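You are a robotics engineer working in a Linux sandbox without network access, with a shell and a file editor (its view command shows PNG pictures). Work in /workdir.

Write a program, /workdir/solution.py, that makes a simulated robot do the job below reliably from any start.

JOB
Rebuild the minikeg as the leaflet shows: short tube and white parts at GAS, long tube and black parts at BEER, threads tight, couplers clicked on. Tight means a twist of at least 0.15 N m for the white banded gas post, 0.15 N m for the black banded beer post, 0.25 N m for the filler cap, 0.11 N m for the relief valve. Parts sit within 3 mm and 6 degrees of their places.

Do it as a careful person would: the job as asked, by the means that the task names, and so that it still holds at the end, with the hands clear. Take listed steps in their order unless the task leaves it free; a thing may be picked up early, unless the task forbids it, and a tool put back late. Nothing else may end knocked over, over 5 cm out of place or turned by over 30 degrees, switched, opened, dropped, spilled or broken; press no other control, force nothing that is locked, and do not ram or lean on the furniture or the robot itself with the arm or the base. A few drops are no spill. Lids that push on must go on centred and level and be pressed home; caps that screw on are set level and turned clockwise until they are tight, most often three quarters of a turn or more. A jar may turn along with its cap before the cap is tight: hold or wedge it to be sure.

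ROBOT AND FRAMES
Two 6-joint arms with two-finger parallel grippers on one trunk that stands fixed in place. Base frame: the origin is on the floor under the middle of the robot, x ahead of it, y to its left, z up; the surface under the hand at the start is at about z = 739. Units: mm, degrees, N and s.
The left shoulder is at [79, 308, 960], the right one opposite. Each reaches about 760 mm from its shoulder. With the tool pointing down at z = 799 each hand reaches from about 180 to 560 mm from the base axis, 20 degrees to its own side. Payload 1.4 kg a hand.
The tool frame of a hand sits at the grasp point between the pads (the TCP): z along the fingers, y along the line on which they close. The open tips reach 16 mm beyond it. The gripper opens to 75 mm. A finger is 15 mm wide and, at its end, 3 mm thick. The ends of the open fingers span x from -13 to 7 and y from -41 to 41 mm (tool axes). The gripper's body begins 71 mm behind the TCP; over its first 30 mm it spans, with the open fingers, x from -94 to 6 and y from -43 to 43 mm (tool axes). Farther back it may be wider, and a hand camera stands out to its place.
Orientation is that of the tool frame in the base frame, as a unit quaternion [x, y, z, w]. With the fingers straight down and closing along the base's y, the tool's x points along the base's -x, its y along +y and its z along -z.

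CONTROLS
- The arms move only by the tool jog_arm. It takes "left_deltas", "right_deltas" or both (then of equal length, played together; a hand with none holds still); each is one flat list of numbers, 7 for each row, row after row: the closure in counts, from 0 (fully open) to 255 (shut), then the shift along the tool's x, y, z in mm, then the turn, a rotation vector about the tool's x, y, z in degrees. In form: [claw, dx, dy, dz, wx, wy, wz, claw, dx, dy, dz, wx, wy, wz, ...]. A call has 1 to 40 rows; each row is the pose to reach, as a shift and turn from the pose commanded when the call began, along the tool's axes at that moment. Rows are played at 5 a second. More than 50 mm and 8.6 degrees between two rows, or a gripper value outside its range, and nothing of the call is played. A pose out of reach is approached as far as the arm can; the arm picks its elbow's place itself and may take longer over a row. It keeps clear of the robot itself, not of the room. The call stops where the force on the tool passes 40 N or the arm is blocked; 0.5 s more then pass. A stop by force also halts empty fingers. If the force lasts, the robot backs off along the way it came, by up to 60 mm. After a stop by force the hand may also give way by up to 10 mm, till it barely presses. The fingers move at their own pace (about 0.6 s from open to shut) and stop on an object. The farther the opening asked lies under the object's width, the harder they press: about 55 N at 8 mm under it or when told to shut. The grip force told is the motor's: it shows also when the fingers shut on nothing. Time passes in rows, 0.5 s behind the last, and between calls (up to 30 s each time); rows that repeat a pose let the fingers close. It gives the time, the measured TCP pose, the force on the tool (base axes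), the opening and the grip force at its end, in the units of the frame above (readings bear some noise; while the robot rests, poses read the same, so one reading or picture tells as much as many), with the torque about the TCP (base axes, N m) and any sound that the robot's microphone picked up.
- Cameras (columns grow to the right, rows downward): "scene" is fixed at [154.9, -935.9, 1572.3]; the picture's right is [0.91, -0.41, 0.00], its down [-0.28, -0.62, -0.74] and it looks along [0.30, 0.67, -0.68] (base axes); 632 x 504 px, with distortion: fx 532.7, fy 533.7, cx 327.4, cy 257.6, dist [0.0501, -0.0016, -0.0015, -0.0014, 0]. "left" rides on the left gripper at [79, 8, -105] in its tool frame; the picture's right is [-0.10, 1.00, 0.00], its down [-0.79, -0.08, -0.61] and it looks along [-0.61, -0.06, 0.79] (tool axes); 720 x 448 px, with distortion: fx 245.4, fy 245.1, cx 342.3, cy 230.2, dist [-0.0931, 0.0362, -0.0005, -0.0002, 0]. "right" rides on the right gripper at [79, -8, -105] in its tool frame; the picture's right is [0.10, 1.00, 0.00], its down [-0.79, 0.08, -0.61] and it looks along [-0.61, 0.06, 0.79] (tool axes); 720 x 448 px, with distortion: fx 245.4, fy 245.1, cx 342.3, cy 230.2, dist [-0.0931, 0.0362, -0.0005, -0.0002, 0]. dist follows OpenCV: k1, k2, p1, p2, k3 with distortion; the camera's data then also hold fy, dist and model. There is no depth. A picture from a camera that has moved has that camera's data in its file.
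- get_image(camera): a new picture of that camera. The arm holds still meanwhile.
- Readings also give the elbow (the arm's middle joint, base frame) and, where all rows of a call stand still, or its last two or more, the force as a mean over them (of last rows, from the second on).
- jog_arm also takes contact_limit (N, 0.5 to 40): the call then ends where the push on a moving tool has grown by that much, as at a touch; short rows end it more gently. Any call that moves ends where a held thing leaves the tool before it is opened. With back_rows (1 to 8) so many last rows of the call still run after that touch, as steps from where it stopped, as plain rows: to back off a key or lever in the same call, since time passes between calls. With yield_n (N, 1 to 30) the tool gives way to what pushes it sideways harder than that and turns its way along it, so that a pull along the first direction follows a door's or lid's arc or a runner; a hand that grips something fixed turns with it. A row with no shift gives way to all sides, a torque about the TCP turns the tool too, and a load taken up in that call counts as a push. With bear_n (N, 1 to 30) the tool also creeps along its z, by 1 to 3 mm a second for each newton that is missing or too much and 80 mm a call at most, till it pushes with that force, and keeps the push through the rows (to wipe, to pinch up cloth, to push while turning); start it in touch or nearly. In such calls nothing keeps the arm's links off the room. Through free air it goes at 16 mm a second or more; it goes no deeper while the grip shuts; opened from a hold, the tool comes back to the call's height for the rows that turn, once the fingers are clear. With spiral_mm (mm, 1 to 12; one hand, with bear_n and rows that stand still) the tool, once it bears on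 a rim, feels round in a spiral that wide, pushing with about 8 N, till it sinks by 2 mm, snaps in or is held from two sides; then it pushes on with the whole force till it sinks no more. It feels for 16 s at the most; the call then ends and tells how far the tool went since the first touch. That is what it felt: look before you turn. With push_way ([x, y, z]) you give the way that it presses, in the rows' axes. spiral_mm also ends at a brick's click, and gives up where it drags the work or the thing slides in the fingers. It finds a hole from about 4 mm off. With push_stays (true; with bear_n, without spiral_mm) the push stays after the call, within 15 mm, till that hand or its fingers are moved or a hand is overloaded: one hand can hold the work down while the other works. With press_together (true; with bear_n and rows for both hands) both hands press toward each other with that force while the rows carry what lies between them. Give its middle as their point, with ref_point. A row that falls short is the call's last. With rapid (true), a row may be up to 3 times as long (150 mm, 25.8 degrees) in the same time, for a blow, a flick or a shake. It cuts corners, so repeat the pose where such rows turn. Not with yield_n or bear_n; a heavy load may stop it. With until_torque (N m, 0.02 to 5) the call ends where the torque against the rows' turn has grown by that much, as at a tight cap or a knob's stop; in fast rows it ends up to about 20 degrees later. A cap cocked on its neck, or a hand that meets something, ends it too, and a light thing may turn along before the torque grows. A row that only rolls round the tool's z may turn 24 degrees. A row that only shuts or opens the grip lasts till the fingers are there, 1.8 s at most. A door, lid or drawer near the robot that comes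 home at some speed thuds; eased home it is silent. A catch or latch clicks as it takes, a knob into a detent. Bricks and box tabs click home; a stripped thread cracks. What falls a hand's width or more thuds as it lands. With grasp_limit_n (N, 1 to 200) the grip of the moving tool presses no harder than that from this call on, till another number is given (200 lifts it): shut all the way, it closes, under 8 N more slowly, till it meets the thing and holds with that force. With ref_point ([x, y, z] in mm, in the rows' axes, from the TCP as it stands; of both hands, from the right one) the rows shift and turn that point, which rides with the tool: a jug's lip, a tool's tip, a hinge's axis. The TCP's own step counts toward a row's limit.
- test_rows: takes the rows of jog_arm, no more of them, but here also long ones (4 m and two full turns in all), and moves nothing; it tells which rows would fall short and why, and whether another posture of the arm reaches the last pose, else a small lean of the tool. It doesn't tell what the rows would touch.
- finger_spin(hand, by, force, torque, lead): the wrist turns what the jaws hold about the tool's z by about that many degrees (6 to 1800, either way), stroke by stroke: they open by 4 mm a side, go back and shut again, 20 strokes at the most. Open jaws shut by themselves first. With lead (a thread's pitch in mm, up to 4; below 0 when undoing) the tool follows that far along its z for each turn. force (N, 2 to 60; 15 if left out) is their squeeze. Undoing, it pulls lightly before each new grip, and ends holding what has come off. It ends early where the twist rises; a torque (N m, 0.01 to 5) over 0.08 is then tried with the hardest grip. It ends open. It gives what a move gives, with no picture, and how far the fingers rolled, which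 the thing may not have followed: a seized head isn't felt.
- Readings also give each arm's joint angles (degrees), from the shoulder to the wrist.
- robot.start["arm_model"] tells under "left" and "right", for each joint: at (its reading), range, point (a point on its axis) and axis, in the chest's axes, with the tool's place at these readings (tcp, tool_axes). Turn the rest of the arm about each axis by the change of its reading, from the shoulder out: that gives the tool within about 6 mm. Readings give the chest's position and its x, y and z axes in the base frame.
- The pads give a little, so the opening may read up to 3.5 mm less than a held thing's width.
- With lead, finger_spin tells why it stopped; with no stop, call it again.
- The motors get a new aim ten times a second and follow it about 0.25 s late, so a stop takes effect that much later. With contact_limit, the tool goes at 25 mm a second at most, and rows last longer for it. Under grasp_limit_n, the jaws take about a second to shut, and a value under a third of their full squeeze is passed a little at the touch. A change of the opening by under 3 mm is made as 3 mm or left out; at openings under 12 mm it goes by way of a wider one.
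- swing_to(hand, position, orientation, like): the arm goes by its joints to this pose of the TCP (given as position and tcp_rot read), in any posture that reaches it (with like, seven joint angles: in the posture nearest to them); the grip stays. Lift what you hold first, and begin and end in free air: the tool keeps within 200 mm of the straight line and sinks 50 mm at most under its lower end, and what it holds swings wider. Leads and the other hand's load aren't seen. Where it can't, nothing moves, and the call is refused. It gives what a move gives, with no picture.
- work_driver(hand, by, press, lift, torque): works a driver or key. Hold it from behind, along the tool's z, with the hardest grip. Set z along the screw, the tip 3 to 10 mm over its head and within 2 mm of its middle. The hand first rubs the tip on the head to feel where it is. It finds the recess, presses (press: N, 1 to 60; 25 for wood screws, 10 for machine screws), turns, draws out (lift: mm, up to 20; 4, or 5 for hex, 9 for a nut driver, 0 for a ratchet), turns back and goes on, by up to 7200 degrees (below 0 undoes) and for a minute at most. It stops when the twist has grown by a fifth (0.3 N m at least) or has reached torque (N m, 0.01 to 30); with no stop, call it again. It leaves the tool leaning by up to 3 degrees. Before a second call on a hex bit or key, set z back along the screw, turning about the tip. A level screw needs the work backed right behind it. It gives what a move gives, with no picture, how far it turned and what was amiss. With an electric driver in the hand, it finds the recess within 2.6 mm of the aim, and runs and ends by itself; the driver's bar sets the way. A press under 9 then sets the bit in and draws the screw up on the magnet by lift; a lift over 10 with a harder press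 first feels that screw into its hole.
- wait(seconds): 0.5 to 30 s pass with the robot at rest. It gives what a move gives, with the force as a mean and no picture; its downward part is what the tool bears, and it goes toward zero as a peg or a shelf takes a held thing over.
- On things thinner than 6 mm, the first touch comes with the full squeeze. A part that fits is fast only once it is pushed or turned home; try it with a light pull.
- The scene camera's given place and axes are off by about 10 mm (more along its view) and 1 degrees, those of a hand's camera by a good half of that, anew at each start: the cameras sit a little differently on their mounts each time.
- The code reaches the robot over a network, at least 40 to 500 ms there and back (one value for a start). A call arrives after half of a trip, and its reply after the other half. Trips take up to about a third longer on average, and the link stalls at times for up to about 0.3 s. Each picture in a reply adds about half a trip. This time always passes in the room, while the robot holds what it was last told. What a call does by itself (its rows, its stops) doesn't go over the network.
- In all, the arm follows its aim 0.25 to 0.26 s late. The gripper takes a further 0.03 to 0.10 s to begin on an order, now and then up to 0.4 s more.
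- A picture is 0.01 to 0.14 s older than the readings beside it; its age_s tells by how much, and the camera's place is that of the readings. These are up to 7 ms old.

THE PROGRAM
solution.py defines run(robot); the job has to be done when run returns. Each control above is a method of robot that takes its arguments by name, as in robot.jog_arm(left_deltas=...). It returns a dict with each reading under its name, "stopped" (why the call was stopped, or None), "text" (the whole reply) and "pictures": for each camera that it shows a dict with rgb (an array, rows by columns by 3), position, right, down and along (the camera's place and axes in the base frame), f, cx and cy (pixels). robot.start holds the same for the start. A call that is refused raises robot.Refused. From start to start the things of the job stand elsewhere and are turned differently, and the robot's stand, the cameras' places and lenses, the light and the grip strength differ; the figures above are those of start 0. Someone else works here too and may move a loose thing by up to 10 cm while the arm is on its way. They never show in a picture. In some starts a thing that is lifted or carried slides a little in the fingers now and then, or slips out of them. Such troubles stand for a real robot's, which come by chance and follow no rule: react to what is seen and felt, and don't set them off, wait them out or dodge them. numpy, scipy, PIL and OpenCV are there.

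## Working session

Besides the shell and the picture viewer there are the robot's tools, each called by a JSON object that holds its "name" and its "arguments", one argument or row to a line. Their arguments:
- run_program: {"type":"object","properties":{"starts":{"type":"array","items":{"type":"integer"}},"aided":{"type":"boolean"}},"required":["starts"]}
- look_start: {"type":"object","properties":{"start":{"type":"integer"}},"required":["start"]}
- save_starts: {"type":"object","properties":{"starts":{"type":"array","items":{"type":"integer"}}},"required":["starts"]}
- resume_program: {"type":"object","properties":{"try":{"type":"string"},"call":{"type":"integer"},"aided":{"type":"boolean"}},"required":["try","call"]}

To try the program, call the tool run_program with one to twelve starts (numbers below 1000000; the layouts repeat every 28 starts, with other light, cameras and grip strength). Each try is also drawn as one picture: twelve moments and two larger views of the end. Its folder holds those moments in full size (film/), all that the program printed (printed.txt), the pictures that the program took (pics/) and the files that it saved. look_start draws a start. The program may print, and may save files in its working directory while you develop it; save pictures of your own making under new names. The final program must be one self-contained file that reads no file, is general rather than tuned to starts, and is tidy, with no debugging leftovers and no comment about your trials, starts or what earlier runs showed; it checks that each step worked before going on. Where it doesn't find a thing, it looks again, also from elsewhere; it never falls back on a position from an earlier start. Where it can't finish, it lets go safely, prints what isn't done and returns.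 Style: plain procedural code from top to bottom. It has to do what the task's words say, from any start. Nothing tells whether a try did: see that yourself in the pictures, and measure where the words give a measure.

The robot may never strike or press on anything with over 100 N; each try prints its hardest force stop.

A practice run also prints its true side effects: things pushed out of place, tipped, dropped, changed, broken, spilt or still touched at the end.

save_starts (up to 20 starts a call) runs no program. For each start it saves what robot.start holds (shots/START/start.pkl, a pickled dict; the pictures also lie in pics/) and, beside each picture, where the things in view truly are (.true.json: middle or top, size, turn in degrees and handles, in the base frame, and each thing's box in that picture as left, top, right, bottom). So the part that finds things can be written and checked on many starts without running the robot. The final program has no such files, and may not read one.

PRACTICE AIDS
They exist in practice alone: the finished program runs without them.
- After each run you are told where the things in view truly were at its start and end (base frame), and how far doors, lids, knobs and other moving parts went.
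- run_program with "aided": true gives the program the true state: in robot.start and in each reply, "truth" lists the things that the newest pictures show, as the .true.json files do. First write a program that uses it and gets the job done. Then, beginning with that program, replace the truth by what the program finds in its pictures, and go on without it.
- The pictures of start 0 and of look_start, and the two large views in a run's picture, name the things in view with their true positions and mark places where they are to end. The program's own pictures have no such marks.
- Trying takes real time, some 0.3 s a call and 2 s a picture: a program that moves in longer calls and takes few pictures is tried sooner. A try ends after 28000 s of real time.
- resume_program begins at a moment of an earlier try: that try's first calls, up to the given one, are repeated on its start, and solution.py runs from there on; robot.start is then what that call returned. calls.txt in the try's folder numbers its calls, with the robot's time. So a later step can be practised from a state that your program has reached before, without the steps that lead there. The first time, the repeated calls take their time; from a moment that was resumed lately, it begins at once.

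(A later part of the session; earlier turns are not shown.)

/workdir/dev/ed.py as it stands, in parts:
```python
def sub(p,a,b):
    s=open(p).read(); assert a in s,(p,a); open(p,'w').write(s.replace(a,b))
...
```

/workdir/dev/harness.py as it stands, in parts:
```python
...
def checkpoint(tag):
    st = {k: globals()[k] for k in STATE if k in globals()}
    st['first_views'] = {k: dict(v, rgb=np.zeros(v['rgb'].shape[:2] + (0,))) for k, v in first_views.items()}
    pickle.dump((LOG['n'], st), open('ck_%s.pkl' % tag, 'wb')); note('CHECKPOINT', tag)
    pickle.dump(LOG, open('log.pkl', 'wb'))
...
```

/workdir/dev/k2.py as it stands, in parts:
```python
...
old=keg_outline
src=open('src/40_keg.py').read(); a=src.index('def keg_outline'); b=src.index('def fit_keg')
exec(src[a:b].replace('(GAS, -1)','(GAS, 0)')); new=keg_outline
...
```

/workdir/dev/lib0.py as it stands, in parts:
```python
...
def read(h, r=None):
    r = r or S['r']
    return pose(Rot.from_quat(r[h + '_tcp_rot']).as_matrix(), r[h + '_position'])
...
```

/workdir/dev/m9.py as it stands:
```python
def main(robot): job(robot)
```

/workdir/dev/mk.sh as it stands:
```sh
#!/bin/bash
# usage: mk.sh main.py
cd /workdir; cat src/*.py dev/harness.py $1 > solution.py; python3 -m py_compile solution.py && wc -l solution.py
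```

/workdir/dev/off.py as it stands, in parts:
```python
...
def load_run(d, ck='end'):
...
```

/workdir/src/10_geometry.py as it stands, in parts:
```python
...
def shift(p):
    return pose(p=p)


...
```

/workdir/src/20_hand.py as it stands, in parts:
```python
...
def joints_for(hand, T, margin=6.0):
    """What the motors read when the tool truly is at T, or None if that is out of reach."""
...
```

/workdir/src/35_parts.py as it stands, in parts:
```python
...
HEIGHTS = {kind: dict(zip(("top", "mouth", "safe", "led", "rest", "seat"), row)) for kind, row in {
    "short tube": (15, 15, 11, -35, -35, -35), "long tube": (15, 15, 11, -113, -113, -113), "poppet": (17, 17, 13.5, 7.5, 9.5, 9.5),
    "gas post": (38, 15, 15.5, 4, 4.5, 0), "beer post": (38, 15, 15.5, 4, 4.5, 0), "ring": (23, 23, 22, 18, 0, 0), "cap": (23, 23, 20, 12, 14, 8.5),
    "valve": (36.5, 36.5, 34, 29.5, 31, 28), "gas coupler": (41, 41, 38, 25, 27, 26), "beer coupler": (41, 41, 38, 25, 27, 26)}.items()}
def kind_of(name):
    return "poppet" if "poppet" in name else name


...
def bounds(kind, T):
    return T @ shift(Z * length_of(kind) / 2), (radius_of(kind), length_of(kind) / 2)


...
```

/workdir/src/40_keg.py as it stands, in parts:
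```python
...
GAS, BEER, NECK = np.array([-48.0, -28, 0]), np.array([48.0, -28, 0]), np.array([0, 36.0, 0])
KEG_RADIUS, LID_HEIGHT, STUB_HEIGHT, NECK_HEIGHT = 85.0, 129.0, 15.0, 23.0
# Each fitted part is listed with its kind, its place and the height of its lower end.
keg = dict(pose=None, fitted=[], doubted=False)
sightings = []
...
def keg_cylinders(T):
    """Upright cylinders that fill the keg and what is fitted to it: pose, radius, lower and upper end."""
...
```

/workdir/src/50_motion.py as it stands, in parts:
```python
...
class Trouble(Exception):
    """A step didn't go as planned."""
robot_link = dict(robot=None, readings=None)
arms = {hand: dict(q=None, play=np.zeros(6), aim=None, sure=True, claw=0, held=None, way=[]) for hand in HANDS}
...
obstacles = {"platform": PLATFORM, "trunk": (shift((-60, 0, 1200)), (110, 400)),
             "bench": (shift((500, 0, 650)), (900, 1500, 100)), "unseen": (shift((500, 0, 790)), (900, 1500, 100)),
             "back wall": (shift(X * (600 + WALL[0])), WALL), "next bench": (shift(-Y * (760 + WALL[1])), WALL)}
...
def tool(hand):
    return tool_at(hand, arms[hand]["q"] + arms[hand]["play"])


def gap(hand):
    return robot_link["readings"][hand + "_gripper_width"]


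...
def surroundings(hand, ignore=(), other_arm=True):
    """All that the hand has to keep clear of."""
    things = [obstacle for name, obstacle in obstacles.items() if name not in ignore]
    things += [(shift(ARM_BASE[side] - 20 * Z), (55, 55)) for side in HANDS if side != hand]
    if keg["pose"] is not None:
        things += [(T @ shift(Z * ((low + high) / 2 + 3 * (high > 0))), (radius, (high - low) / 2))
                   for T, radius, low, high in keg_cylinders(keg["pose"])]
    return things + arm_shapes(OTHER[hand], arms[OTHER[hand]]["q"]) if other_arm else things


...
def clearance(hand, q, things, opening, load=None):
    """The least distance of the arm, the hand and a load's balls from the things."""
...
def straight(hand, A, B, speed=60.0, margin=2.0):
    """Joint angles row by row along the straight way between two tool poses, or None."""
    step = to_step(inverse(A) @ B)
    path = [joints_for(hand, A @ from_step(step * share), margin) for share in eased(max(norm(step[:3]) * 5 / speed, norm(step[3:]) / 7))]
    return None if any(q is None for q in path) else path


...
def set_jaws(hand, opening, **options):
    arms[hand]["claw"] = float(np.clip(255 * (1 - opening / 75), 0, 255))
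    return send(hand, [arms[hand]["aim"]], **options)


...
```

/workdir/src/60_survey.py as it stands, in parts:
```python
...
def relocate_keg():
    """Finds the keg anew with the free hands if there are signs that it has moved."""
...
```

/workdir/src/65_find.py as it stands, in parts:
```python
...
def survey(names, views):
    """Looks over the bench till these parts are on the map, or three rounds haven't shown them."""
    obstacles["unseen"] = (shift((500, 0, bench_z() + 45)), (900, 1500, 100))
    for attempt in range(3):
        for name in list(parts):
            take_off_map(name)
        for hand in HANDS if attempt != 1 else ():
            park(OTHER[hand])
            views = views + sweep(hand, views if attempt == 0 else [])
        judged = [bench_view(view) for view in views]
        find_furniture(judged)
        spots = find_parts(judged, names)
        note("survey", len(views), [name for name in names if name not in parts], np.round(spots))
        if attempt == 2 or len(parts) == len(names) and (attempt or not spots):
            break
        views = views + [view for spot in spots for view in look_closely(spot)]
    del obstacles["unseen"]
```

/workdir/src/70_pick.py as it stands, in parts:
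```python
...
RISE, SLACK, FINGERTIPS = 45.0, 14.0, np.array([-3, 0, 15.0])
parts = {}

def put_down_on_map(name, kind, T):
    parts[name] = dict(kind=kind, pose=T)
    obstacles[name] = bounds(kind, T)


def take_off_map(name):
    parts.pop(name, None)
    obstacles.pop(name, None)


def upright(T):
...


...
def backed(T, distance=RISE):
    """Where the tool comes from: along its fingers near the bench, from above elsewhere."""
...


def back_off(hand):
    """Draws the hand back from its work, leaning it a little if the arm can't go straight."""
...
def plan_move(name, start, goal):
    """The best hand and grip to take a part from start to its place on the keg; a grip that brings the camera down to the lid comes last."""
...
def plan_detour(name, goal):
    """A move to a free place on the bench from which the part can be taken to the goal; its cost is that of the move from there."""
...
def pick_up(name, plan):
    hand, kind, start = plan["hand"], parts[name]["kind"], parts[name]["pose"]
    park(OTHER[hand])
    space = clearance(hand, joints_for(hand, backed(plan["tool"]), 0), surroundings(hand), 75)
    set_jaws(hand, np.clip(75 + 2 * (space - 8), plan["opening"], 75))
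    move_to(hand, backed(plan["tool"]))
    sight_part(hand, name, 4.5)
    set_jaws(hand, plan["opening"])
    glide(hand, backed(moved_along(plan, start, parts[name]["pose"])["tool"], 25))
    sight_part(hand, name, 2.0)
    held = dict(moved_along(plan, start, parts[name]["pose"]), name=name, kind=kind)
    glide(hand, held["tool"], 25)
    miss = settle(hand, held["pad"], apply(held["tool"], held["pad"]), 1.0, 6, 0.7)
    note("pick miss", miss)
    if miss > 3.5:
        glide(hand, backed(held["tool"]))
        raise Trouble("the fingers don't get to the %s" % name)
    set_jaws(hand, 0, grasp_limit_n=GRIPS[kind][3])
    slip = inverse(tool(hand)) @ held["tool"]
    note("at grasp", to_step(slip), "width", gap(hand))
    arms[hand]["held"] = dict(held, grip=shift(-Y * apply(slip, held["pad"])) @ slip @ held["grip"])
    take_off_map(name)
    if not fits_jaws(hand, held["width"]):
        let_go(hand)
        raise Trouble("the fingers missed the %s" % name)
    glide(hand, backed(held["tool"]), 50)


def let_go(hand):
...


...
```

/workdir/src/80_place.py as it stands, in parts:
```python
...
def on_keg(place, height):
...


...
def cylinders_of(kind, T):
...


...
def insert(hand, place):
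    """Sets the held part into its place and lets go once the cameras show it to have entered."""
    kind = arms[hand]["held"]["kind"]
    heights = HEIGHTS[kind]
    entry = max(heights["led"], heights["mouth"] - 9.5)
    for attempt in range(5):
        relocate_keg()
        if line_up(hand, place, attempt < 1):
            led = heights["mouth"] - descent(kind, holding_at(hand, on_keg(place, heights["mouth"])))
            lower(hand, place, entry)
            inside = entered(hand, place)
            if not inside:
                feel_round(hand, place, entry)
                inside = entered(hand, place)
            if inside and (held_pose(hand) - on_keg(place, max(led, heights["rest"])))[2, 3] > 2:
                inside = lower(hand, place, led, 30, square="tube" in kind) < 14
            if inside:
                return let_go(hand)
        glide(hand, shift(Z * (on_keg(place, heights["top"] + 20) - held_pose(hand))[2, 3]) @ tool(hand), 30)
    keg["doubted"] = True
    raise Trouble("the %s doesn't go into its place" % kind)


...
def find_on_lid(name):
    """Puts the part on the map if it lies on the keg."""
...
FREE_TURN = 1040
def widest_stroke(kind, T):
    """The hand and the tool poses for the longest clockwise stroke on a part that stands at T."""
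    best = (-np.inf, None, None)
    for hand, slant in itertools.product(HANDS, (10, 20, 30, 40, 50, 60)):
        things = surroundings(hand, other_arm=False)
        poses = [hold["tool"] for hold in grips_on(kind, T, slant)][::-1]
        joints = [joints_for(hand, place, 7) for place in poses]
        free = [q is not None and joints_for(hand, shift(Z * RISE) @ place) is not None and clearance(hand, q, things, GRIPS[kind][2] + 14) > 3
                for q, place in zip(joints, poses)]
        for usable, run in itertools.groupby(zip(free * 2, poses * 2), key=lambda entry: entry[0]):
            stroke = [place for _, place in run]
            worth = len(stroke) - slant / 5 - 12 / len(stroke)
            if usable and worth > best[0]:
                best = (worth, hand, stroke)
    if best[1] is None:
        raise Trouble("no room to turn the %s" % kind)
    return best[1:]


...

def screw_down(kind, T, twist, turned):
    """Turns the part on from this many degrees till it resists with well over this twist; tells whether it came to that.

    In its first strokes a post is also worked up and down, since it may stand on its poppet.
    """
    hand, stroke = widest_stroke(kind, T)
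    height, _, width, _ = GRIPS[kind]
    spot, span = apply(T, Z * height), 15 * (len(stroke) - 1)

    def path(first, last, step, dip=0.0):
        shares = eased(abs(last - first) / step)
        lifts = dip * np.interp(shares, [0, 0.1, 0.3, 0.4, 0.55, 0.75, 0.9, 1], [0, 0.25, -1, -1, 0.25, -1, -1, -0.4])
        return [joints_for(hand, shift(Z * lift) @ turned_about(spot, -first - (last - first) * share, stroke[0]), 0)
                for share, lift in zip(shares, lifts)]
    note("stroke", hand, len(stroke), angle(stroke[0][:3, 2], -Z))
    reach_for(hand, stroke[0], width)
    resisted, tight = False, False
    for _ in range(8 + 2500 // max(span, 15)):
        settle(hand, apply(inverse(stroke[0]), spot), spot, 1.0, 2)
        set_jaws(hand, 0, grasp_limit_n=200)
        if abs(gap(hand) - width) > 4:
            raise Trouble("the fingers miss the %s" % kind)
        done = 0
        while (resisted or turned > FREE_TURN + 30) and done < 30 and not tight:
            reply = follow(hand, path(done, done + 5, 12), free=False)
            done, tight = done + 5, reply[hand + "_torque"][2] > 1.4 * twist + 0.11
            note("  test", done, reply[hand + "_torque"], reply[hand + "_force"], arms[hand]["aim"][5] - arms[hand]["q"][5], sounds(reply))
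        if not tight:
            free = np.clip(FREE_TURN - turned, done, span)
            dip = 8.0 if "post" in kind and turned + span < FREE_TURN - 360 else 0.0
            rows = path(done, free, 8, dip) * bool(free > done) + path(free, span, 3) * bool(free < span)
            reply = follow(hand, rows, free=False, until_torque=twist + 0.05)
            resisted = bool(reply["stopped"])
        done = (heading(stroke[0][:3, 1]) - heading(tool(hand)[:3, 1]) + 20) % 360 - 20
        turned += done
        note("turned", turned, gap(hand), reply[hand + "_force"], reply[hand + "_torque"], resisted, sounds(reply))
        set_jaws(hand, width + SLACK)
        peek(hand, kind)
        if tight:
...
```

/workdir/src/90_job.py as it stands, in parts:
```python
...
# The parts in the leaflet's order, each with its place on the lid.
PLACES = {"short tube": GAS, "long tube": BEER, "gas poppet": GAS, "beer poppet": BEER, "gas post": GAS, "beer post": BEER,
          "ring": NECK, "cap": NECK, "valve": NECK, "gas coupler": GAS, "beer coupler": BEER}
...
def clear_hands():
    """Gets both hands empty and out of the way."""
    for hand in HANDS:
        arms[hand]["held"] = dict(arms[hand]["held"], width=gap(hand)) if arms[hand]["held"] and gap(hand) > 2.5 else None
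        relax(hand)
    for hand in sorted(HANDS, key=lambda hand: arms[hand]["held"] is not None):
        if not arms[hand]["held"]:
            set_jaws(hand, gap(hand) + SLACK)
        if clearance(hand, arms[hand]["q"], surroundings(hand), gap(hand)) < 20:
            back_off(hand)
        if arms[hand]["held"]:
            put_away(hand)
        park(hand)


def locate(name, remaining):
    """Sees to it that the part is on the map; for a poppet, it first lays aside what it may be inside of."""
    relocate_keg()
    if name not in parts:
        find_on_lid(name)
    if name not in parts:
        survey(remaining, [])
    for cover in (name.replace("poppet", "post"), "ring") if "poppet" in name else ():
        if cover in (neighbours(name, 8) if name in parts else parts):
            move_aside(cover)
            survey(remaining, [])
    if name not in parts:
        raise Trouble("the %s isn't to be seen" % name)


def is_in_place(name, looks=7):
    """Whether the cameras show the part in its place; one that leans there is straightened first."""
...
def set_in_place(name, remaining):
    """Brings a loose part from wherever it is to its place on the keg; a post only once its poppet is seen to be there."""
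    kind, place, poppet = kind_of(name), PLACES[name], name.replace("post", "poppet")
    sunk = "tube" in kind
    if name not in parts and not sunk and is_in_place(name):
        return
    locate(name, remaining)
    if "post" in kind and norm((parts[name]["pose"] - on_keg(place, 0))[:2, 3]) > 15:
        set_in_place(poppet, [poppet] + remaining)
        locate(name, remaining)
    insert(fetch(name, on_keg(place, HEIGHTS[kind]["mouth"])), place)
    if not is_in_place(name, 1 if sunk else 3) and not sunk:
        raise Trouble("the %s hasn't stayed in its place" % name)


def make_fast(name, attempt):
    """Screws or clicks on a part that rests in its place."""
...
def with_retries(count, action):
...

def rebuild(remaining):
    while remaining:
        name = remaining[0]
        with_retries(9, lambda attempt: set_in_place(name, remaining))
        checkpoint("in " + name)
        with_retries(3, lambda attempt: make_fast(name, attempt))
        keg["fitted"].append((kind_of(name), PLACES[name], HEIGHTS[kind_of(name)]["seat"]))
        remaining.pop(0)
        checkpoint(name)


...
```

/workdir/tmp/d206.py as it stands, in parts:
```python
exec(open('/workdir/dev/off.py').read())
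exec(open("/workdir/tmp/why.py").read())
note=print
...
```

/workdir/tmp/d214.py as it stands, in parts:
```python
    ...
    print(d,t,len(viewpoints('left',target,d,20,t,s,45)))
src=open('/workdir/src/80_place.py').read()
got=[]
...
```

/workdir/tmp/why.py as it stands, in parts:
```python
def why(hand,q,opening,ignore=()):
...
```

```bash
cd /workdir; cp -r src tmp/src_bak10; cat > tmp/e.py <<'EOF'
exec(open('/workdir/dev/ed.py').read())
sub('src/40_keg.py','''# Each fitted part is listed with its kind, its place and the height of its lower end.
keg = dict(pose=None, fitted=[], doubted=False)''','''# Each fitted part is listed with its kind, its place and the height of its lower end; one that is still loose, by its cylinders.
keg = dict(pose=None, fitted=[], loose=[], doubted=False)''')
sub('src/50_motion.py','''        things += [(T @ shift(Z * ((low + high) / 2 + 3 * (high > 0))), (radius, (high - low) / 2))
                   for T, radius, low, high in keg_cylinders(keg["pose"])]''','''        loose = [(keg["pose"] @ T, *sizes) for T, *sizes in keg["loose"] if "loose" not in ignore]
        things += [(T @ shift(Z * ((low + high) / 2 + 3 * (high > 0))), (radius, (high - low) / 2))
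                   for T, radius, low, high in keg_cylinders(keg["pose"]) + loose]''')
sub('src/80_place.py','''        things = surroundings(hand, other_arm=False)''','''        things = surroundings(hand, ("loose",), False)''')
sub('src/80_place.py','''            if inside:
                return let_go(hand)''','''            if inside:
                keg["loose"] = cylinders_of(kind, shift(place + Z * (heights["rest"] + 2)))
                return let_go(hand)''')
sub('src/80_place.py','''def screw_down(kind, T, twist, turned):
    """Turns the part on from this many degrees till it resists with well over this twist; tells whether it came to that.
''','''def screw_down(kind, T, twist, begun):
    """Turns the part on, from as many degrees as begun, till it resists with well over this twist; tells whether it came to that.
''')
sub('src/80_place.py','resisted, tight = False, False','turned, resisted, tight = begun, False, False')
sub('src/80_place.py','''"post" in kind and turned + span < FREE_TURN - 360 else''','''"post" in kind and turned - begun + span < FREE_TURN - 360 else''')
sub('src/80_place.py','path(free, span, 3) * bool','path(free, span, 3, dip) * bool')
sub('src/70_pick.py','''def put_down_on_map(name, kind, T):
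    parts[name] = dict(kind=kind, pose=T)
    obstacles[name] = bounds(kind, T)
''','''def put_down_on_map(name, kind, T):
    """Notes where a part rests; a standing tube is given a wider berth, since its flange catches on things."""
    middle, (radius, half_length) = bounds(kind, T)
    parts[name] = dict(kind=kind, pose=T)
    obstacles[name] = (middle, (radius + 6 * ("tube" in kind and upright(T)), half_length))
''')
sub('src/70_pick.py','''    space = clearance(hand, joints_for(hand, backed(plan["tool"]), 0), surroundings(hand), 75)
    set_jaws(hand, np.clip(75 + 2 * (space - 8), plan["opening"], 75))
''','''    q, things = joints_for(hand, backed(plan["tool"]), 0), surroundings(hand)
    roomy = itertools.takewhile(lambda opening: clearance(hand, q, things, opening) > 8, np.linspace(plan["opening"], 75, 10))
    set_jaws(hand, max(roomy, default=plan["opening"]))
''')
sub('src/90_job.py','''        if not arms[hand]["held"]:
            set_jaws(hand, gap(hand) + SLACK)
        if clearance(hand, arms[hand]["q"], surroundings(hand), gap(hand)) < 20:
            back_off(hand)
''','''        if not arms[hand]["held"] and robot_link["readings"][hand + "_grip_force"] > 3:
            set_jaws(hand, gap(hand) + SLACK)
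        way_back = [arms[hand]["q"]] + (straight(hand, tool(hand), backed(tool(hand))) or [])
        spaces = [clearance(hand, q, surroundings(hand), gap(hand)) for q in way_back]
        if spaces[0] < 20 and min(spaces) > min(spaces[0] - 3, 4):
            back_off(hand)
''')
sub('src/90_job.py','''    relocate_keg()
    if name not in parts:
        find_on_lid(name)
''','''    relocate_keg()
    if name not in parts:
        find_on_lid(name)
    keg["loose"] = []
''')
sub('src/90_job.py','''    """Brings a loose part from wherever it is to its place on the keg; a post only once its poppet is seen to be there."""''','''    """Brings a part to its place on the keg, a post only once its poppet is seen to be there; tells whether it had to be brought."""''')
sub('src/90_job.py','''is_in_place(name):
        return
''','''is_in_place(name):
        return False
''')
sub('src/90_job.py','''        raise Trouble("the %s hasn't stayed in its place" % name)
''','''        raise Trouble("the %s hasn't stayed in its place" % name)
    return True
''')
sub('src/90_job.py','''def rebuild(remaining):''','''def fit_next(remaining, attempt):
    anew = set_in_place(remaining[0], remaining)
    checkpoint("in " + remaining[0])
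    make_fast(remaining[0], 0 if anew else attempt)


def rebuild(remaining):''')
sub('src/90_job.py','''        name = remaining[0]
        with_retries(9, lambda attempt: set_in_place(name, remaining))
        checkpoint("in " + name)
        with_retries(3, lambda attempt: make_fast(name, attempt))
        keg["fitted"].append((kind_of(name), PLACES[name], HEIGHTS[kind_of(name)]["seat"]))
        remaining.pop(0)
''','''        with_retries(9, lambda attempt: fit_next(remaining, attempt))
        name = remaining.pop(0)
        keg.update(fitted=keg["fitted"] + [(kind_of(name), PLACES[name], HEIGHTS[kind_of(name)]["seat"])], loose=[])
''')
sub('src/65_find.py','''        for name in list(parts):
            take_off_map(name)
''','''        for name in [name for name in parts if parts[name]["pose"][2, 3] < keg["pose"][2, 3]]:
            take_off_map(name)
''')
EOF
python3 tmp/e.py; python3 dev/final.py tmp/final_check.py; cat > tmp/q.py <<'EOF'
exec(open('/workdir/dev/off.py').read())
exec(open("/workdir/tmp/why.py").read())
for run in ('068_start308','068_start311','068_start318','065_start232'):
    L=load_run(run,'survey'); keg['loose']=[]
    for n,p in list(parts.items()): put_down_on_map(n,p['kind'],p['pose'])
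    for name,pl in (('short tube',GAS),('long tube',BEER)):
        goal=on_keg(pl,15); p=plan_move(name,parts[name]['pose'],goal); o='%s %s %.1f'%(run[-3:],name,p['cost'])
        if p['cost']>12:
            d=plan_detour(name,goal); o+=' detour %.1f'%d['cost']; p=d if d['cost']<p['cost']-3 else p
        print(o,p['hand'],np.round(p['style']),[why(p['hand'],joints_for(p['hand'],backed(p['tool'],b),0),p['opening'],(name,'bench')).split('|')[0] for b in (0,45)])
        take_off_map(name)
EOF
python3 tmp/q.py
```

```text
unused top: set()
unused in note_fingers {'eye'}
unused in edge_ways {'shown'}
unused in find_furniture {'shown'}
unused in run {'attempt'}
2446 lines; longest 148
308 short tube 9.5 left [-62  12] ['hand-rack[ 6. 12. -24.] 4 ', 'hand-long tube[-18. 43. -65.] 8 ']
308 long tube 5.6 left [30] ['hand-rack[ 4. -3. 16.] 95 ', 'hand-rack[ 4. -3. 16.] 140 ']
311 short tube 5.7 left [30] ['hand-beer poppet[ 4. -3. 16.] 26 ', 'hand-long tube[-18. 27. -53.] 44 ']
311 long tube 5.4 left [30] ['hand-rack[ 4. 3. 16.] 92 ', 'hand-rack[ 4. 3. 16.] 137 ']
318 short tube 6.1 right [30] ['hand-keg3[ 104. -19. -121.] 20 ', 'hand-keg3[ 89. -19. -102.] 25 ']
318 long tube 6.3 right [40] ['hand-keg3[ 104. -19. -121.] 85 ', 'hand-keg3[ 104. -19. -121.] 114 ']
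232 short tube 4.6 left [15] ['hand-valve[-11. -3. 16.] 41 ', 'hand-rack[ 4. 3. 16.] 70 ']
232 long tube 6.3 left [40] ['hand-rack[ 4. 3. 16.] 92 ', 'hand-rack[ 4. 3. 16.] 137 ']
```

```bash
cd /workdir; sed -i 's/\[2, 3\] < keg\["pose"\]\[2, 3\]\]:/[2, 3] < keg["pose"][2, 3] - 5]:/' src/65_find.py; grep -n '\- 5\]:' src/65_find.py; dev/mk.sh dev/m9.py
```

```text
333:        for name in [name for name in parts if parts[name]["pose"][2, 3] < keg["pose"][2, 3] - 5]:
2580 solution.py
```

{"name": "run_program", "arguments": {
  "starts": [308,310],
  "aided": true
}}

```text
start 308: the program ran to its end; ended at 1624 s after 802 calls; force stops 0; side effects: none; picture: runs/070_start308/film.png
truly, at the start (base frame, mm): minikeg middle [308.0, -129.0, 810.0], turned -174.0 degrees; short gas tube middle [618.0, 175.0, 739.0], turned 110.0 degrees; poppet valve middle [291.0, 188.0, 747.0], turned -104.0 degrees; long beer tube middle [542.0, 202.0, 805.0], turned -81.0 degrees; poppet valve middle [626.0, 143.0, 747.0], turned 164.0 degrees; sealing ring middle [599.0, -226.0, 738.0], turned 83.0 degrees; white banded gas post middle [470.0, -13.0, 746.0], turned -159.0 degrees; gas coupler middle [398.0, -272.0, 747.0], turned 159.0 degrees; black banded beer post middle [464.0, 301.0, 746.0], turned -51.0 degrees; beer coupler middle [355.0, -378.0, 747.0], turned -87.0 degrees; filler cap middle [476.0, -119.0, 748.0], turned -103.0 degrees; relief valve middle [618.0, -48.0, 744.0], turned -91.0 degrees; parts block middle [424.0, 135.0, 743.0], turned -93.0 degrees; tube rack middle [548.0, 171.0, 752.0], turned -81.0 degrees
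truly, at the end (base frame, mm): minikeg middle [307.0, -129.0, 810.0], turned -174.0 degrees; sealing ring middle [311.0, -165.0, 868.0], turned 54.0 degrees; white banded gas post middle [353.0, -97.0, 885.0], turned 48.0 degrees; gas coupler middle [353.0, -97.0, 919.0], turned 162.0 degrees; black banded beer post middle [257.0, -106.0, 885.0], turned 39.0 degrees; beer coupler middle [257.0, -106.0, 918.0], turned 159.0 degrees; filler cap middle [311.0, -165.0, 886.0], turned -33.0 degrees; relief valve middle [311.0, -165.0, 907.0], turned -176.0 degrees; parts block middle [424.0, 135.0, 743.0], turned -93.0 degrees
Setback: the short tube isn't where it was
The keg is rebuilt.
cpu 425 real 1878 calls 802 MB 382

start 310: the program ran to its end; ended at 1596 s after 749 calls; force stops 0; side effects: none; picture: runs/070_start310/film.png
truly, at the start (base frame, mm): minikeg middle [464.0, -161.0, 819.0], turned 51.0 degrees; short gas tube middle [583.0, 64.0, 769.0], turned 78.0 degrees; poppet valve middle [291.0, 6.0, 756.0], turned -29.0 degrees; long beer tube middle [683.0, 149.0, 814.0], turned -101.0 degrees; poppet valve middle [634.0, -4.0, 756.0], turned -82.0 degrees; sealing ring middle [573.0, -537.0, 747.0], turned -44.0 degrees; white banded gas post middle [367.0, 53.0, 756.0], turned 88.0 degrees; gas coupler middle [441.0, -363.0, 757.0], turned 22.0 degrees; black banded beer post middle [317.0, -142.0, 756.0], turned 84.0 degrees; beer coupler middle [540.0, -404.0, 757.0], turned -67.0 degrees; filler cap middle [627.0, -340.0, 757.0], turned -14.0 degrees; relief valve middle [314.0, 53.0, 753.0], turned 8.0 degrees; parts block middle [487.0, 137.0, 752.0], turned -94.0 degrees
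truly, at the end (base frame, mm): minikeg middle [464.0, -159.0, 819.0], turned 49.0 degrees; sealing ring middle [436.0, -136.0, 877.0], turned 1.0 degrees; white banded gas post middle [454.0, -214.0, 894.0], turned -143.0 degrees; gas coupler middle [454.0, -214.0, 928.0], turned -74.0 degrees; black banded beer post middle [516.0, -141.0, 894.0], turned 164.0 degrees; beer coupler middle [516.0, -141.0, 928.0], turned 146.0 degrees; filler cap middle [437.0, -136.0, 895.0], turned 9.0 degrees; relief valve middle [437.0, -136.0, 916.0], turned -176.0 degrees
The keg is rebuilt.
cpu 233 real 1765 calls 749 MB 377
```

```bash
cd /workdir; python3 dev/final.py | tail -1; grep -h "TROUBLE\|park both\|no way to\|no view" runs/070_*/notes.txt | cut -c1-120; echo; grep -c "park both\|no way to [0-9]" runs/065_*/notes.txt | tr '\n' ' '
```

```text
2446 lines; longest 148
  89  187.5 TROUBLE the short tube isn't where it was

runs/065_start230/notes.txt:0 runs/065_start231/notes.txt:1 runs/065_start232/notes.txt:1 runs/065_start233/notes.txt:0 runs/065_start235/notes.txt:0 runs/065_start236/notes.txt:1 runs/065_start237/notes.txt:0 runs/065_start238/notes.txt:1 
```

```bash
cd /workdir && python3 dev/final.py && wc -l solution.py && md5sum solution.py && cp solution.py tmp/final_v2.py && head -60 solution.py
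```

```text
unused top: set()
unused in note_fingers {'eye'}
unused in edge_ways {'shown'}
unused in find_furniture {'shown'}
unused in run {'attempt'}
2446 lines; longest 148
2445 solution.py
30b7dd446e1eaf21a241298729ffde1c  solution.py
"""Rebuilds the minikeg.

The arms are first calibrated by looking at the keg. The hand cameras then map the bench, and the parts are fitted one after
the other in the leaflet's order: each is picked up, measured in the hand, set into its place, checked by the cameras, and
screwed down or clicked on. After a setback the hands are cleared, the part is looked for again, and the step is repeated.
Lengths are in mm, angles in degrees, and poses are 4 x 4 matrices in the base frame.
"""
import functools
import itertools

import cv2
import numpy as np
from scipy.spatial import ConvexHull
from scipy.spatial.transform import Rotation

HANDS = ("left", "right")
OTHER = {"left": "right", "right": "left"}
MIRROR = {"left": -1, "right": 1}
X, Y, Z = np.eye(3)
RANDOM = np.random.default_rng(0)


# ---------------------------------------------------------------- geometry

def unit(v):
    v = np.asarray(v, float)
    return v / (np.linalg.norm(v, axis=-1, keepdims=True) + 1e-12)


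def norm(v):
    return np.linalg.norm(v, axis=-1)


def cos_sin(degrees):
    return np.cos(np.radians(degrees)), np.sin(np.radians(degrees))


def rx(degrees):
    c, s = cos_sin(degrees)
    return np.array([[1, 0, 0], [0, c, -s], [0, s, c]])


def ry(degrees):
    c, s = cos_sin(degrees)
    return np.array([[c, 0, s], [0, 1, 0], [-s, 0, c]])


def rz(degrees):
    c, s = cos_sin(degrees)
    return np.array([[c, -s, 0], [s, c, 0], [0, 0, 1]])


def pose(R=np.eye(3), p=(0, 0, 0)):
    T = np.eye(4)
    T[:3, :3], T[:3, 3] = R, p
    return T


def shift(p):
    return pose(p=p)
```

{"name": "run_program", "arguments": {
  "starts": [400,401,402,403,404,405,406,407,408,409]
}}

```text
start 400: the program ran to its end; ended at 1739 s after 862 calls; force stops 0; side effects: none; picture: runs/071_start400/film.png
truly, at the start (base frame, mm): minikeg middle [388.0, -68.0, 811.0], turned -90.0 degrees; short gas tube middle [504.0, 126.0, 761.0], turned -141.0 degrees; poppet valve middle [411.0, 168.0, 749.0], turned -67.0 degrees; long beer tube middle [468.0, 285.0, 806.0], turned -85.0 degrees; poppet valve middle [463.0, 63.0, 749.0], turned 142.0 degrees; sealing ring middle [222.0, -229.0, 739.0], turned 130.0 degrees; white banded gas post middle [200.0, 62.0, 748.0], turned -29.0 degrees; gas coupler middle [478.0, -232.0, 749.0], turned -24.0 degrees; black banded beer post middle [320.0, 346.0, 748.0], turned 81.0 degrees; beer coupler middle [331.0, -453.0, 749.0], turned -55.0 degrees; filler cap middle [327.0, -301.0, 749.0], turned -42.0 degrees; relief valve middle [518.0, 62.0, 746.0], turned 154.0 degrees; parts block middle [365.0, 223.0, 744.0], turned -95.0 degrees; tube rack middle [471.0, 253.0, 753.0], turned -85.0 degrees
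truly, at the end (base frame, mm): minikeg middle [389.0, -67.0, 811.0], turned -92.0 degrees; sealing ring middle [424.0, -68.0, 869.0], turned -3.0 degrees; white banded gas post middle [363.0, -18.0, 886.0], turned -165.0 degrees; gas coupler middle [363.0, -18.0, 920.0], turned 94.0 degrees; black banded beer post middle [359.0, -114.0, 886.0], turned -178.0 degrees; beer coupler middle [359.0, -114.0, 920.0], turned 165.0 degrees; filler cap middle [425.0, -68.0, 887.0], turned -56.0 degrees; relief valve middle [425.0, -68.0, 909.0], turned -22.0 degrees; parts block middle [365.0, 223.0, 744.0], turned -95.0 degrees; tube rack middle [471.0, 253.0, 753.0], turned -85.0 degrees
Setback: the gas coupler isn't where it was
The keg is rebuilt.

start 401: the program ran to its end; ended at 1542 s after 721 calls; force stops 0; side effects: none; picture: runs/071_start401/film.png
truly, at the start (base frame, mm): minikeg middle [388.0, -60.0, 819.0], turned 84.0 degrees; short gas tube middle [687.0, 81.0, 769.0], turned -46.0 degrees; poppet valve middle [462.0, 276.0, 757.0], turned -155.0 degrees; long beer tube middle [539.0, 216.0, 814.0], turned -103.0 degrees; poppet valve middle [621.0, 119.0, 757.0], turned 127.0 degrees; sealing ring middle [320.0, -245.0, 747.0], turned 64.0 degrees; white banded gas post middle [287.0, 87.0, 756.0], turned -31.0 degrees; gas coupler middle [584.0, -111.0, 757.0], turned 148.0 degrees; black banded beer post middle [282.0, 251.0, 756.0], turned -20.0 degrees; beer coupler middle [534.0, -298.0, 757.0], turned 160.0 degrees; filler cap middle [578.0, -203.0, 757.0], turned 59.0 degrees; relief valve middle [598.0, 66.0, 754.0], turned 46.0 degrees; parts block middle [434.0, 184.0, 752.0], turned -88.0 degrees; tube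 rack middle [531.0, 185.0, 761.0], turned -103.0 degrees
truly, at the end (base frame, mm): minikeg middle [387.0, -58.0, 819.0], turned 83.0 degrees; sealing ring middle [352.0, -54.0, 877.0], turned 23.0 degrees; white banded gas post middle [410.0, -109.0, 894.0], turned -152.0 degrees; gas coupler middle [410.0, -109.0, 928.0], turned 162.0 degrees; black banded beer post middle [421.0, -14.0, 894.0], turned -32.0 degrees; beer coupler middle [421.0, -14.0, 928.0], turned 155.0 degrees; filler cap middle [352.0, -54.0, 895.0], turned 87.0 degrees; relief valve middle [352.0, -54.0, 917.0], turned 91.0 degrees
The keg is rebuilt.

start 402: the program ran to its end; ended at 2461 s after 1009 calls; force stops 0; side effects: none; picture: runs/071_start402/film.png
truly, at the start (base frame, mm): minikeg middle [414.0, -147.0, 812.0], turned 162.0 degrees; short gas tube middle [563.0, 1.0, 762.0], turned -124.0 degrees; poppet valve middle [393.0, -1.0, 749.0], turned -98.0 degrees; long beer tube middle [445.0, 134.0, 807.0], turned -97.0 degrees; poppet valve middle [159.0, -70.0, 749.0], turned -22.0 degrees; sealing ring middle [184.0, -393.0, 740.0], turned -26.0 degrees; white banded gas post middle [245.0, 54.0, 748.0], turned 0.0 degrees; gas coupler middle [349.0, -378.0, 749.0], turned -20.0 degrees; black banded beer post middle [153.0, -130.0, 748.0], turned 115.0 degrees; beer coupler middle [441.0, -433.0, 749.0], turned -164.0 degrees; filler cap middle [249.0, -196.0, 750.0], turned 117.0 degrees; relief valve middle [310.0, 115.0, 746.0], turned -124.0 degrees; parts block middle [355.0, 102.0, 745.0], turned -96.0 degrees; tube rack middle [442.0, 102.0, 754.0], turned -97.0 degrees; leaflet middle [627.0, -483.0, 868.0], turned -96.0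 degrees
truly, at the end (base frame, mm): minikeg middle [414.0, -147.0, 812.0], turned 162.0 degrees; short gas tube middle [468.0, -136.0, 856.0], turned -106.0 degrees; poppet valve middle [468.0, -135.0, 888.0], turned -81.0 degrees; long beer tube middle [377.0, -106.0, 817.0], turned -130.0 degrees; poppet valve middle [378.0, -106.0, 888.0], turned 157.0 degrees; sealing ring middle [184.0, -393.0, 740.0], turned -26.0 degrees; white banded gas post middle [751.0, -119.0, 748.0], turned -50.0 degrees; gas coupler middle [349.0, -378.0, 749.0], turned -20.0 degrees; black banded beer post middle [153.0, -130.0, 748.0], turned 115.0 degrees; beer coupler middle [441.0, -433.0, 749.0], turned -164.0 degrees; filler cap middle [249.0, -196.0, 750.0], turned 117.0 degrees; relief valve middle [310.0, 115.0, 746.0], turned -124.0 degrees
Setback: the gas post slipped out
Setback: no way to take the gas post
Setback: no way to take the gas post
Setback: no way to take the gas post
Setback: no way to take the gas post
Setback: no way to take the gas post
Setback: no way to take the gas post
Setback: no way to take the gas post
Setback: no way to take the gas post
Giving up: no way to take the gas post
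Not done: gas post, beer post, ring, cap, valve, gas coupler, beer coupler

start 403: the program ran to its end; ended at 1795 s after 876 calls; force stops 0; side effects: none; picture: runs/071_start403/film.png
truly, at the start (base frame, mm): minikeg middle [412.0, -186.0, 809.0], turned -22.0 degrees; short gas tube middle [685.0, -44.0, 759.0], turned -4.0 degrees; poppet valve middle [622.0, -134.0, 747.0], turned 40.0 degrees; long beer tube middle [731.0, 71.0, 804.0], turned -79.0 degrees; poppet valve middle [677.0, -74.0, 747.0], turned -8.0 degrees; sealing ring middle [516.0, -587.0, 737.0], turned 122.0 degrees; white banded gas post middle [479.0, -28.0, 746.0], turned 78.0 degrees; gas coupler middle [555.0, -255.0, 747.0], turned 100.0 degrees; black banded beer post middle [390.0, 118.0, 746.0], turned -149.0 degrees; beer coupler middle [444.0, -439.0, 747.0], turned 111.0 degrees; filler cap middle [530.0, -460.0, 747.0], turned 138.0 degrees; relief valve middle [568.0, 121.0, 744.0], turned -38.0 degrees; parts block middle [517.0, 87.0, 742.0], turned -97.0 degrees
truly, at the end (base frame, mm): minikeg middle [412.0, -185.0, 809.0], turned -23.0 degrees; sealing ring middle [425.0, -151.0, 867.0], turned -155.0 degrees; white banded gas post middle [357.0, -192.0, 884.0], turned -174.0 degrees; gas coupler middle [357.0, -192.0, 918.0], turned -99.0 degrees; black banded beer post middle [446.0, -229.0, 884.0], turned -126.0 degrees; beer coupler middle [446.0, -229.0, 918.0], turned 51.0 degrees; filler cap middle [426.0, -152.0, 885.0], turned 8.0 degrees; relief valve middle [426.0, -152.0, 907.0], turned -171.0 degrees
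Setback: the short tube isn't where it was
Setback: out of reach for the right arm
Setback: out of reach for the right arm
Setback: the beer coupler isn't where it was
The keg is rebuilt.

start 404: the program ran to its end; ended at 1499 s after 715 calls; force stops 0; side effects: none; picture: runs/071_start404/film.png
truly, at the start (base frame, mm): minikeg middle [397.0, -38.0, 817.0], turned 170.0 degrees; short gas tube middle [438.0, 77.0, 767.0], turned 150.0 degrees; poppet valve middle [592.0, 61.0, 754.0], turned -133.0 degrees; long beer tube middle [716.0, 241.0, 812.0], turned -114.0 degrees; poppet valve middle [380.0, 99.0, 754.0], turned -112.0 degrees; sealing ring middle [346.0, -360.0, 745.0], turned 51.0 degrees; white banded gas post middle [591.0, -32.0, 753.0], turned -20.0 degrees; gas coupler middle [496.0, -262.0, 754.0], turned -40.0 degrees; black banded beer post middle [398.0, 241.0, 753.0], turned -58.0 degrees; beer coupler middle [457.0, -392.0, 754.0], turned 70.0 degrees; filler cap middle [366.0, -248.0, 755.0], turned -149.0 degrees; relief valve middle [458.0, 366.0, 751.0], turned 54.0 degrees; parts block middle [487.0, 221.0, 750.0], turned -96.0 degrees
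truly, at the end (base frame, mm): minikeg middle [397.0, -38.0, 817.0], turned 170.0 degrees; sealing ring middle [391.0, -72.0, 875.0], turned -175.0 degrees; white banded gas post middle [449.0, -19.0, 892.0], turned -151.0 degrees; gas coupler middle [449.0, -19.0, 926.0], turned -65.0 degrees; black banded beer post middle [355.0, -1.0, 892.0], turned 144.0 degrees; beer coupler middle [355.0, -1.0, 925.0], turned 161.0 degrees; filler cap middle [391.0, -73.0, 893.0], turned -43.0 degrees; relief valve middle [391.0, -73.0, 914.0], turned 62.0 degrees; parts block middle [487.0, 221.0, 750.0], turned -96.0 degrees
The keg is rebuilt.

start 405: the program ran to its end; ended at 1585 s after 749 calls; force stops 0; side effects: none; picture: runs/071_start405/film.png
truly, at the start (base frame, mm): minikeg middle [477.0, -109.0, 821.0], turned -85.0 degrees; short gas tube middle [736.0, 50.0, 771.0], turned -79.0 degrees; poppet valve middle [314.0, 46.0, 758.0], turned -121.0 degrees; long beer tube middle [583.0, 99.0, 816.0], turned -92.0 degrees; sealing ring middle [563.0, -247.0, 749.0], turned 179.0 degrees; white banded gas post middle [390.0, 180.0, 757.0], turned 172.0 degrees; gas coupler middle [650.0, -388.0, 758.0], turned -15.0 degrees; black banded beer post middle [303.0, -77.0, 757.0], turned -64.0 degrees; beer coupler middle [495.0, -492.0, 758.0], turned -176.0 degrees; filler cap middle [670.0, -520.0, 759.0], turned 81.0 degrees; relief valve middle [395.0, 27.0, 755.0], turned 142.0 degrees; parts block middle [479.0, 119.0, 754.0], turned -82.0 degrees
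truly, at the end (base frame, mm): minikeg middle [477.0, -109.0, 821.0], turned -86.0 degrees; sealing ring middle [512.0, -106.0, 879.0], turned -170.0 degrees; white banded gas post middle [445.0, -63.0, 896.0], turned 53.0 degrees; gas coupler middle [445.0, -63.0, 930.0], turned 146.0 degrees; black banded beer post middle [452.0, -158.0, 896.0], turned -92.0 degrees; beer coupler middle [452.0, -158.0, 929.0], turned -94.0 degrees; filler cap middle [513.0, -106.0, 897.0], turned 141.0 degrees; relief valve middle [513.0, -106.0, 918.0], turned 175.0 degrees
The keg is rebuilt.

start 406: the program ran to its end; ended at 1468 s after 761 calls; force stops 0; side effects: none; picture: runs/071_start406/film.png
truly, at the start (base frame, mm): minikeg middle [409.0, 25.0, 812.0], turned -93.0 degrees; short gas tube middle [629.0, -11.0, 762.0], turned 65.0 degrees; poppet valve middle [609.0, 64.0, 749.0], turned -148.0 degrees; long beer tube middle [529.0, 232.0, 807.0], turned -69.0 degrees; poppet valve middle [252.0, 310.0, 749.0], turned -95.0 degrees; sealing ring middle [459.0, -145.0, 740.0], turned 153.0 degrees; white banded gas post middle [225.0, 81.0, 749.0], turned -115.0 degrees; gas coupler middle [559.0, -162.0, 750.0], turned 180.0 degrees; black banded beer post middle [327.0, 199.0, 749.0], turned 131.0 degrees; beer coupler middle [499.0, -272.0, 750.0], turned 143.0 degrees; filler cap middle [298.0, -241.0, 750.0], turned -59.0 degrees; relief valve middle [558.0, 2.0, 746.0], turned 23.0 degrees; parts block middle [416.0, 214.0, 745.0], turned -94.0 degrees; tube rack middle [541.0, 203.0, 754.0], turned -69.0 degrees
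truly, at the end (base frame, mm): minikeg middle [410.0, 26.0, 812.0], turned -95.0 degrees; sealing ring middle [446.0, 24.0, 870.0], turned 163.0 degrees; white banded gas post middle [386.0, 76.0, 887.0], turned -179.0 degrees; gas coupler middle [386.0, 76.0, 921.0], turned 165.0 degrees; black banded beer post middle [379.0, -20.0, 887.0], turned -177.0 degrees; beer coupler middle [379.0, -20.0, 921.0], turned -66.0 degrees; filler cap middle [446.0, 23.0, 888.0], turned -25.0 degrees; relief valve middle [446.0, 23.0, 909.0], turned 128.0 degrees; parts block middle [416.0, 214.0, 745.0], turned -94.0 degrees
The keg is rebuilt.

start 407: the program ran to its end; ended at 1979 s after 842 calls; force stops 0; side effects: none; picture: runs/071_start407/film.png
truly, at the start (base frame, mm): minikeg middle [468.0, -76.0, 826.0], turned -103.0 degrees; short gas tube middle [608.0, 52.0, 776.0], turned -9.0 degrees; poppet valve middle [362.0, 173.0, 763.0], turned -97.0 degrees; long beer tube middle [658.0, 172.0, 821.0], turned -108.0 degrees; poppet valve middle [437.0, 71.0, 763.0], turned 124.0 degrees; sealing ring middle [526.0, -412.0, 754.0], turned -71.0 degrees; white banded gas post middle [321.0, 243.0, 763.0], turned -86.0 degrees; gas coupler middle [421.0, -245.0, 764.0], turned -149.0 degrees; black banded beer post middle [556.0, 153.0, 763.0], turned -4.0 degrees; beer coupler middle [429.0, -316.0, 764.0], turned 17.0 degrees; filler cap middle [455.0, -504.0, 764.0], turned 1.0 degrees; relief valve middle [489.0, 139.0, 760.0], turned 130.0 degrees; parts block middle [468.0, 205.0, 759.0], turned -109.0 degrees
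truly, at the end (base frame, mm): minikeg middle [467.0, -76.0, 826.0], turned -104.0 degrees; sealing ring middle [502.0, -84.0, 884.0], turned -20.0 degrees; white banded gas post middle [451.0, -23.0, 901.0], turned 151.0 degrees; gas coupler middle [451.0, -23.0, 935.0], turned 153.0 degrees; black banded beer post middle [429.0, -116.0, 901.0], turned 32.0 degrees; beer coupler middle [429.0, -116.0, 935.0], turned 159.0 degrees; filler cap middle [502.0, -84.0, 902.0], turned 45.0 degrees; relief valve middle [502.0, -84.0, 923.0], turned -16.0 degrees; parts block middle [466.0, 206.0, 759.0], turned -111.0 degrees
Setback: the beer post slipped out
The keg is rebuilt.

start 408: the program ran to its end; ended at 1490 s after 776 calls; force stops 0; side effects: none; picture: runs/071_start408/film.png
truly, at the start (base frame, mm): minikeg middle [422.0, -173.0, 818.0], turned -7.0 degrees; short gas tube middle [595.0, 60.0, 768.0], turned 136.0 degrees; poppet valve middle [661.0, 30.0, 756.0], turned 109.0 degrees; long beer tube middle [601.0, 209.0, 813.0], turned -73.0 degrees; poppet valve middle [564.0, -2.0, 756.0], turned 139.0 degrees; sealing ring middle [562.0, -347.0, 746.0], turned 138.0 degrees; white banded gas post middle [389.0, 148.0, 755.0], turned -179.0 degrees; gas coupler middle [368.0, -341.0, 756.0], turned 129.0 degrees; black banded beer post middle [406.0, 48.0, 755.0], turned 155.0 degrees; beer coupler middle [478.0, -436.0, 756.0], turned -121.0 degrees; filler cap middle [401.0, -531.0, 756.0], turned 65.0 degrees; relief valve middle [373.0, 210.0, 752.0], turned -77.0 degrees; parts block middle [489.0, 112.0, 751.0], turned -94.0 degrees
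truly, at the end (base frame, mm): minikeg middle [422.0, -173.0, 818.0], turned -8.0 degrees; sealing ring middle [427.0, -138.0, 876.0], turned 152.0 degrees; white banded gas post middle [371.0, -194.0, 893.0], turned -96.0 degrees; gas coupler middle [371.0, -194.0, 927.0], turned -104.0 degrees; black banded beer post middle [466.0, -207.0, 893.0], turned -155.0 degrees; beer coupler middle [466.0, -207.0, 927.0], turned -101.0 degrees; filler cap middle [427.0, -137.0, 894.0], turned 119.0 degrees; relief valve middle [427.0, -137.0, 915.0], turned 55.0 degrees
Setback: the fingers missed the ring
The keg is rebuilt.

start 409: the program ran to its end; ended at 2942 s after 1369 calls; force stops 0; side effects: none; picture: runs/071_start409/film.png
truly, at the start (base frame, mm): minikeg middle [465.0, 16.0, 807.0], turned -74.0 degrees; short gas tube middle [609.0, 22.0, 757.0], turned -99.0 degrees; poppet valve middle [313.0, 258.0, 744.0], turned 17.0 degrees; long beer tube middle [572.0, 246.0, 802.0], turned -77.0 degrees; poppet valve middle [304.0, 68.0, 744.0], turned 74.0 degrees; sealing ring middle [292.0, -134.0, 735.0], turned -29.0 degrees; white banded gas post middle [557.0, 370.0, 743.0], turned -84.0 degrees; gas coupler middle [542.0, -248.0, 744.0], turned -25.0 degrees; black banded beer post middle [350.0, 151.0, 743.0], turned -69.0 degrees; beer coupler middle [635.0, -308.0, 744.0], turned 104.0 degrees; filler cap middle [480.0, -468.0, 745.0], turned 51.0 degrees; relief valve middle [507.0, -118.0, 741.0], turned 162.0 degrees; parts block middle [427.0, 207.0, 740.0], turned -86.0 degrees; tube rack middle [579.0, 215.0, 749.0], turned -77.0 degrees
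truly, at the end (base frame, mm): minikeg middle [466.0, 16.0, 807.0], turned -74.0 degrees; sealing ring middle [500.0, 26.0, 865.0], turned 14.0 degrees; white banded gas post middle [426.0, 54.0, 882.0], turned 85.0 degrees; gas coupler middle [542.0, -248.0, 744.0], turned -25.0 degrees; black banded beer post middle [453.0, -38.0, 882.0], turned -102.0 degrees; beer coupler middle [635.0, -308.0, 744.0], turned 104.0 degrees; filler cap middle [500.0, 26.0, 883.0], turned 114.0 degrees; relief valve middle [855.0, 159.0, 741.0], turned 1.0 degrees; parts block middle [427.0, 207.0, 740.0], turned -86.0 degrees
Setback: the valve hasn't stayed in its place
Setback: no way to take the valve
Setback: no way to take the valve
Setback: no way to take the valve
Setback: no way to take the valve
Setback: no way to take the valve
Setback: no way to take the valve
Setback: no way to take the valve
Setback: no way to take the valve
Giving up: no way to take the valve
Not done: valve, gas coupler, beer coupler
```

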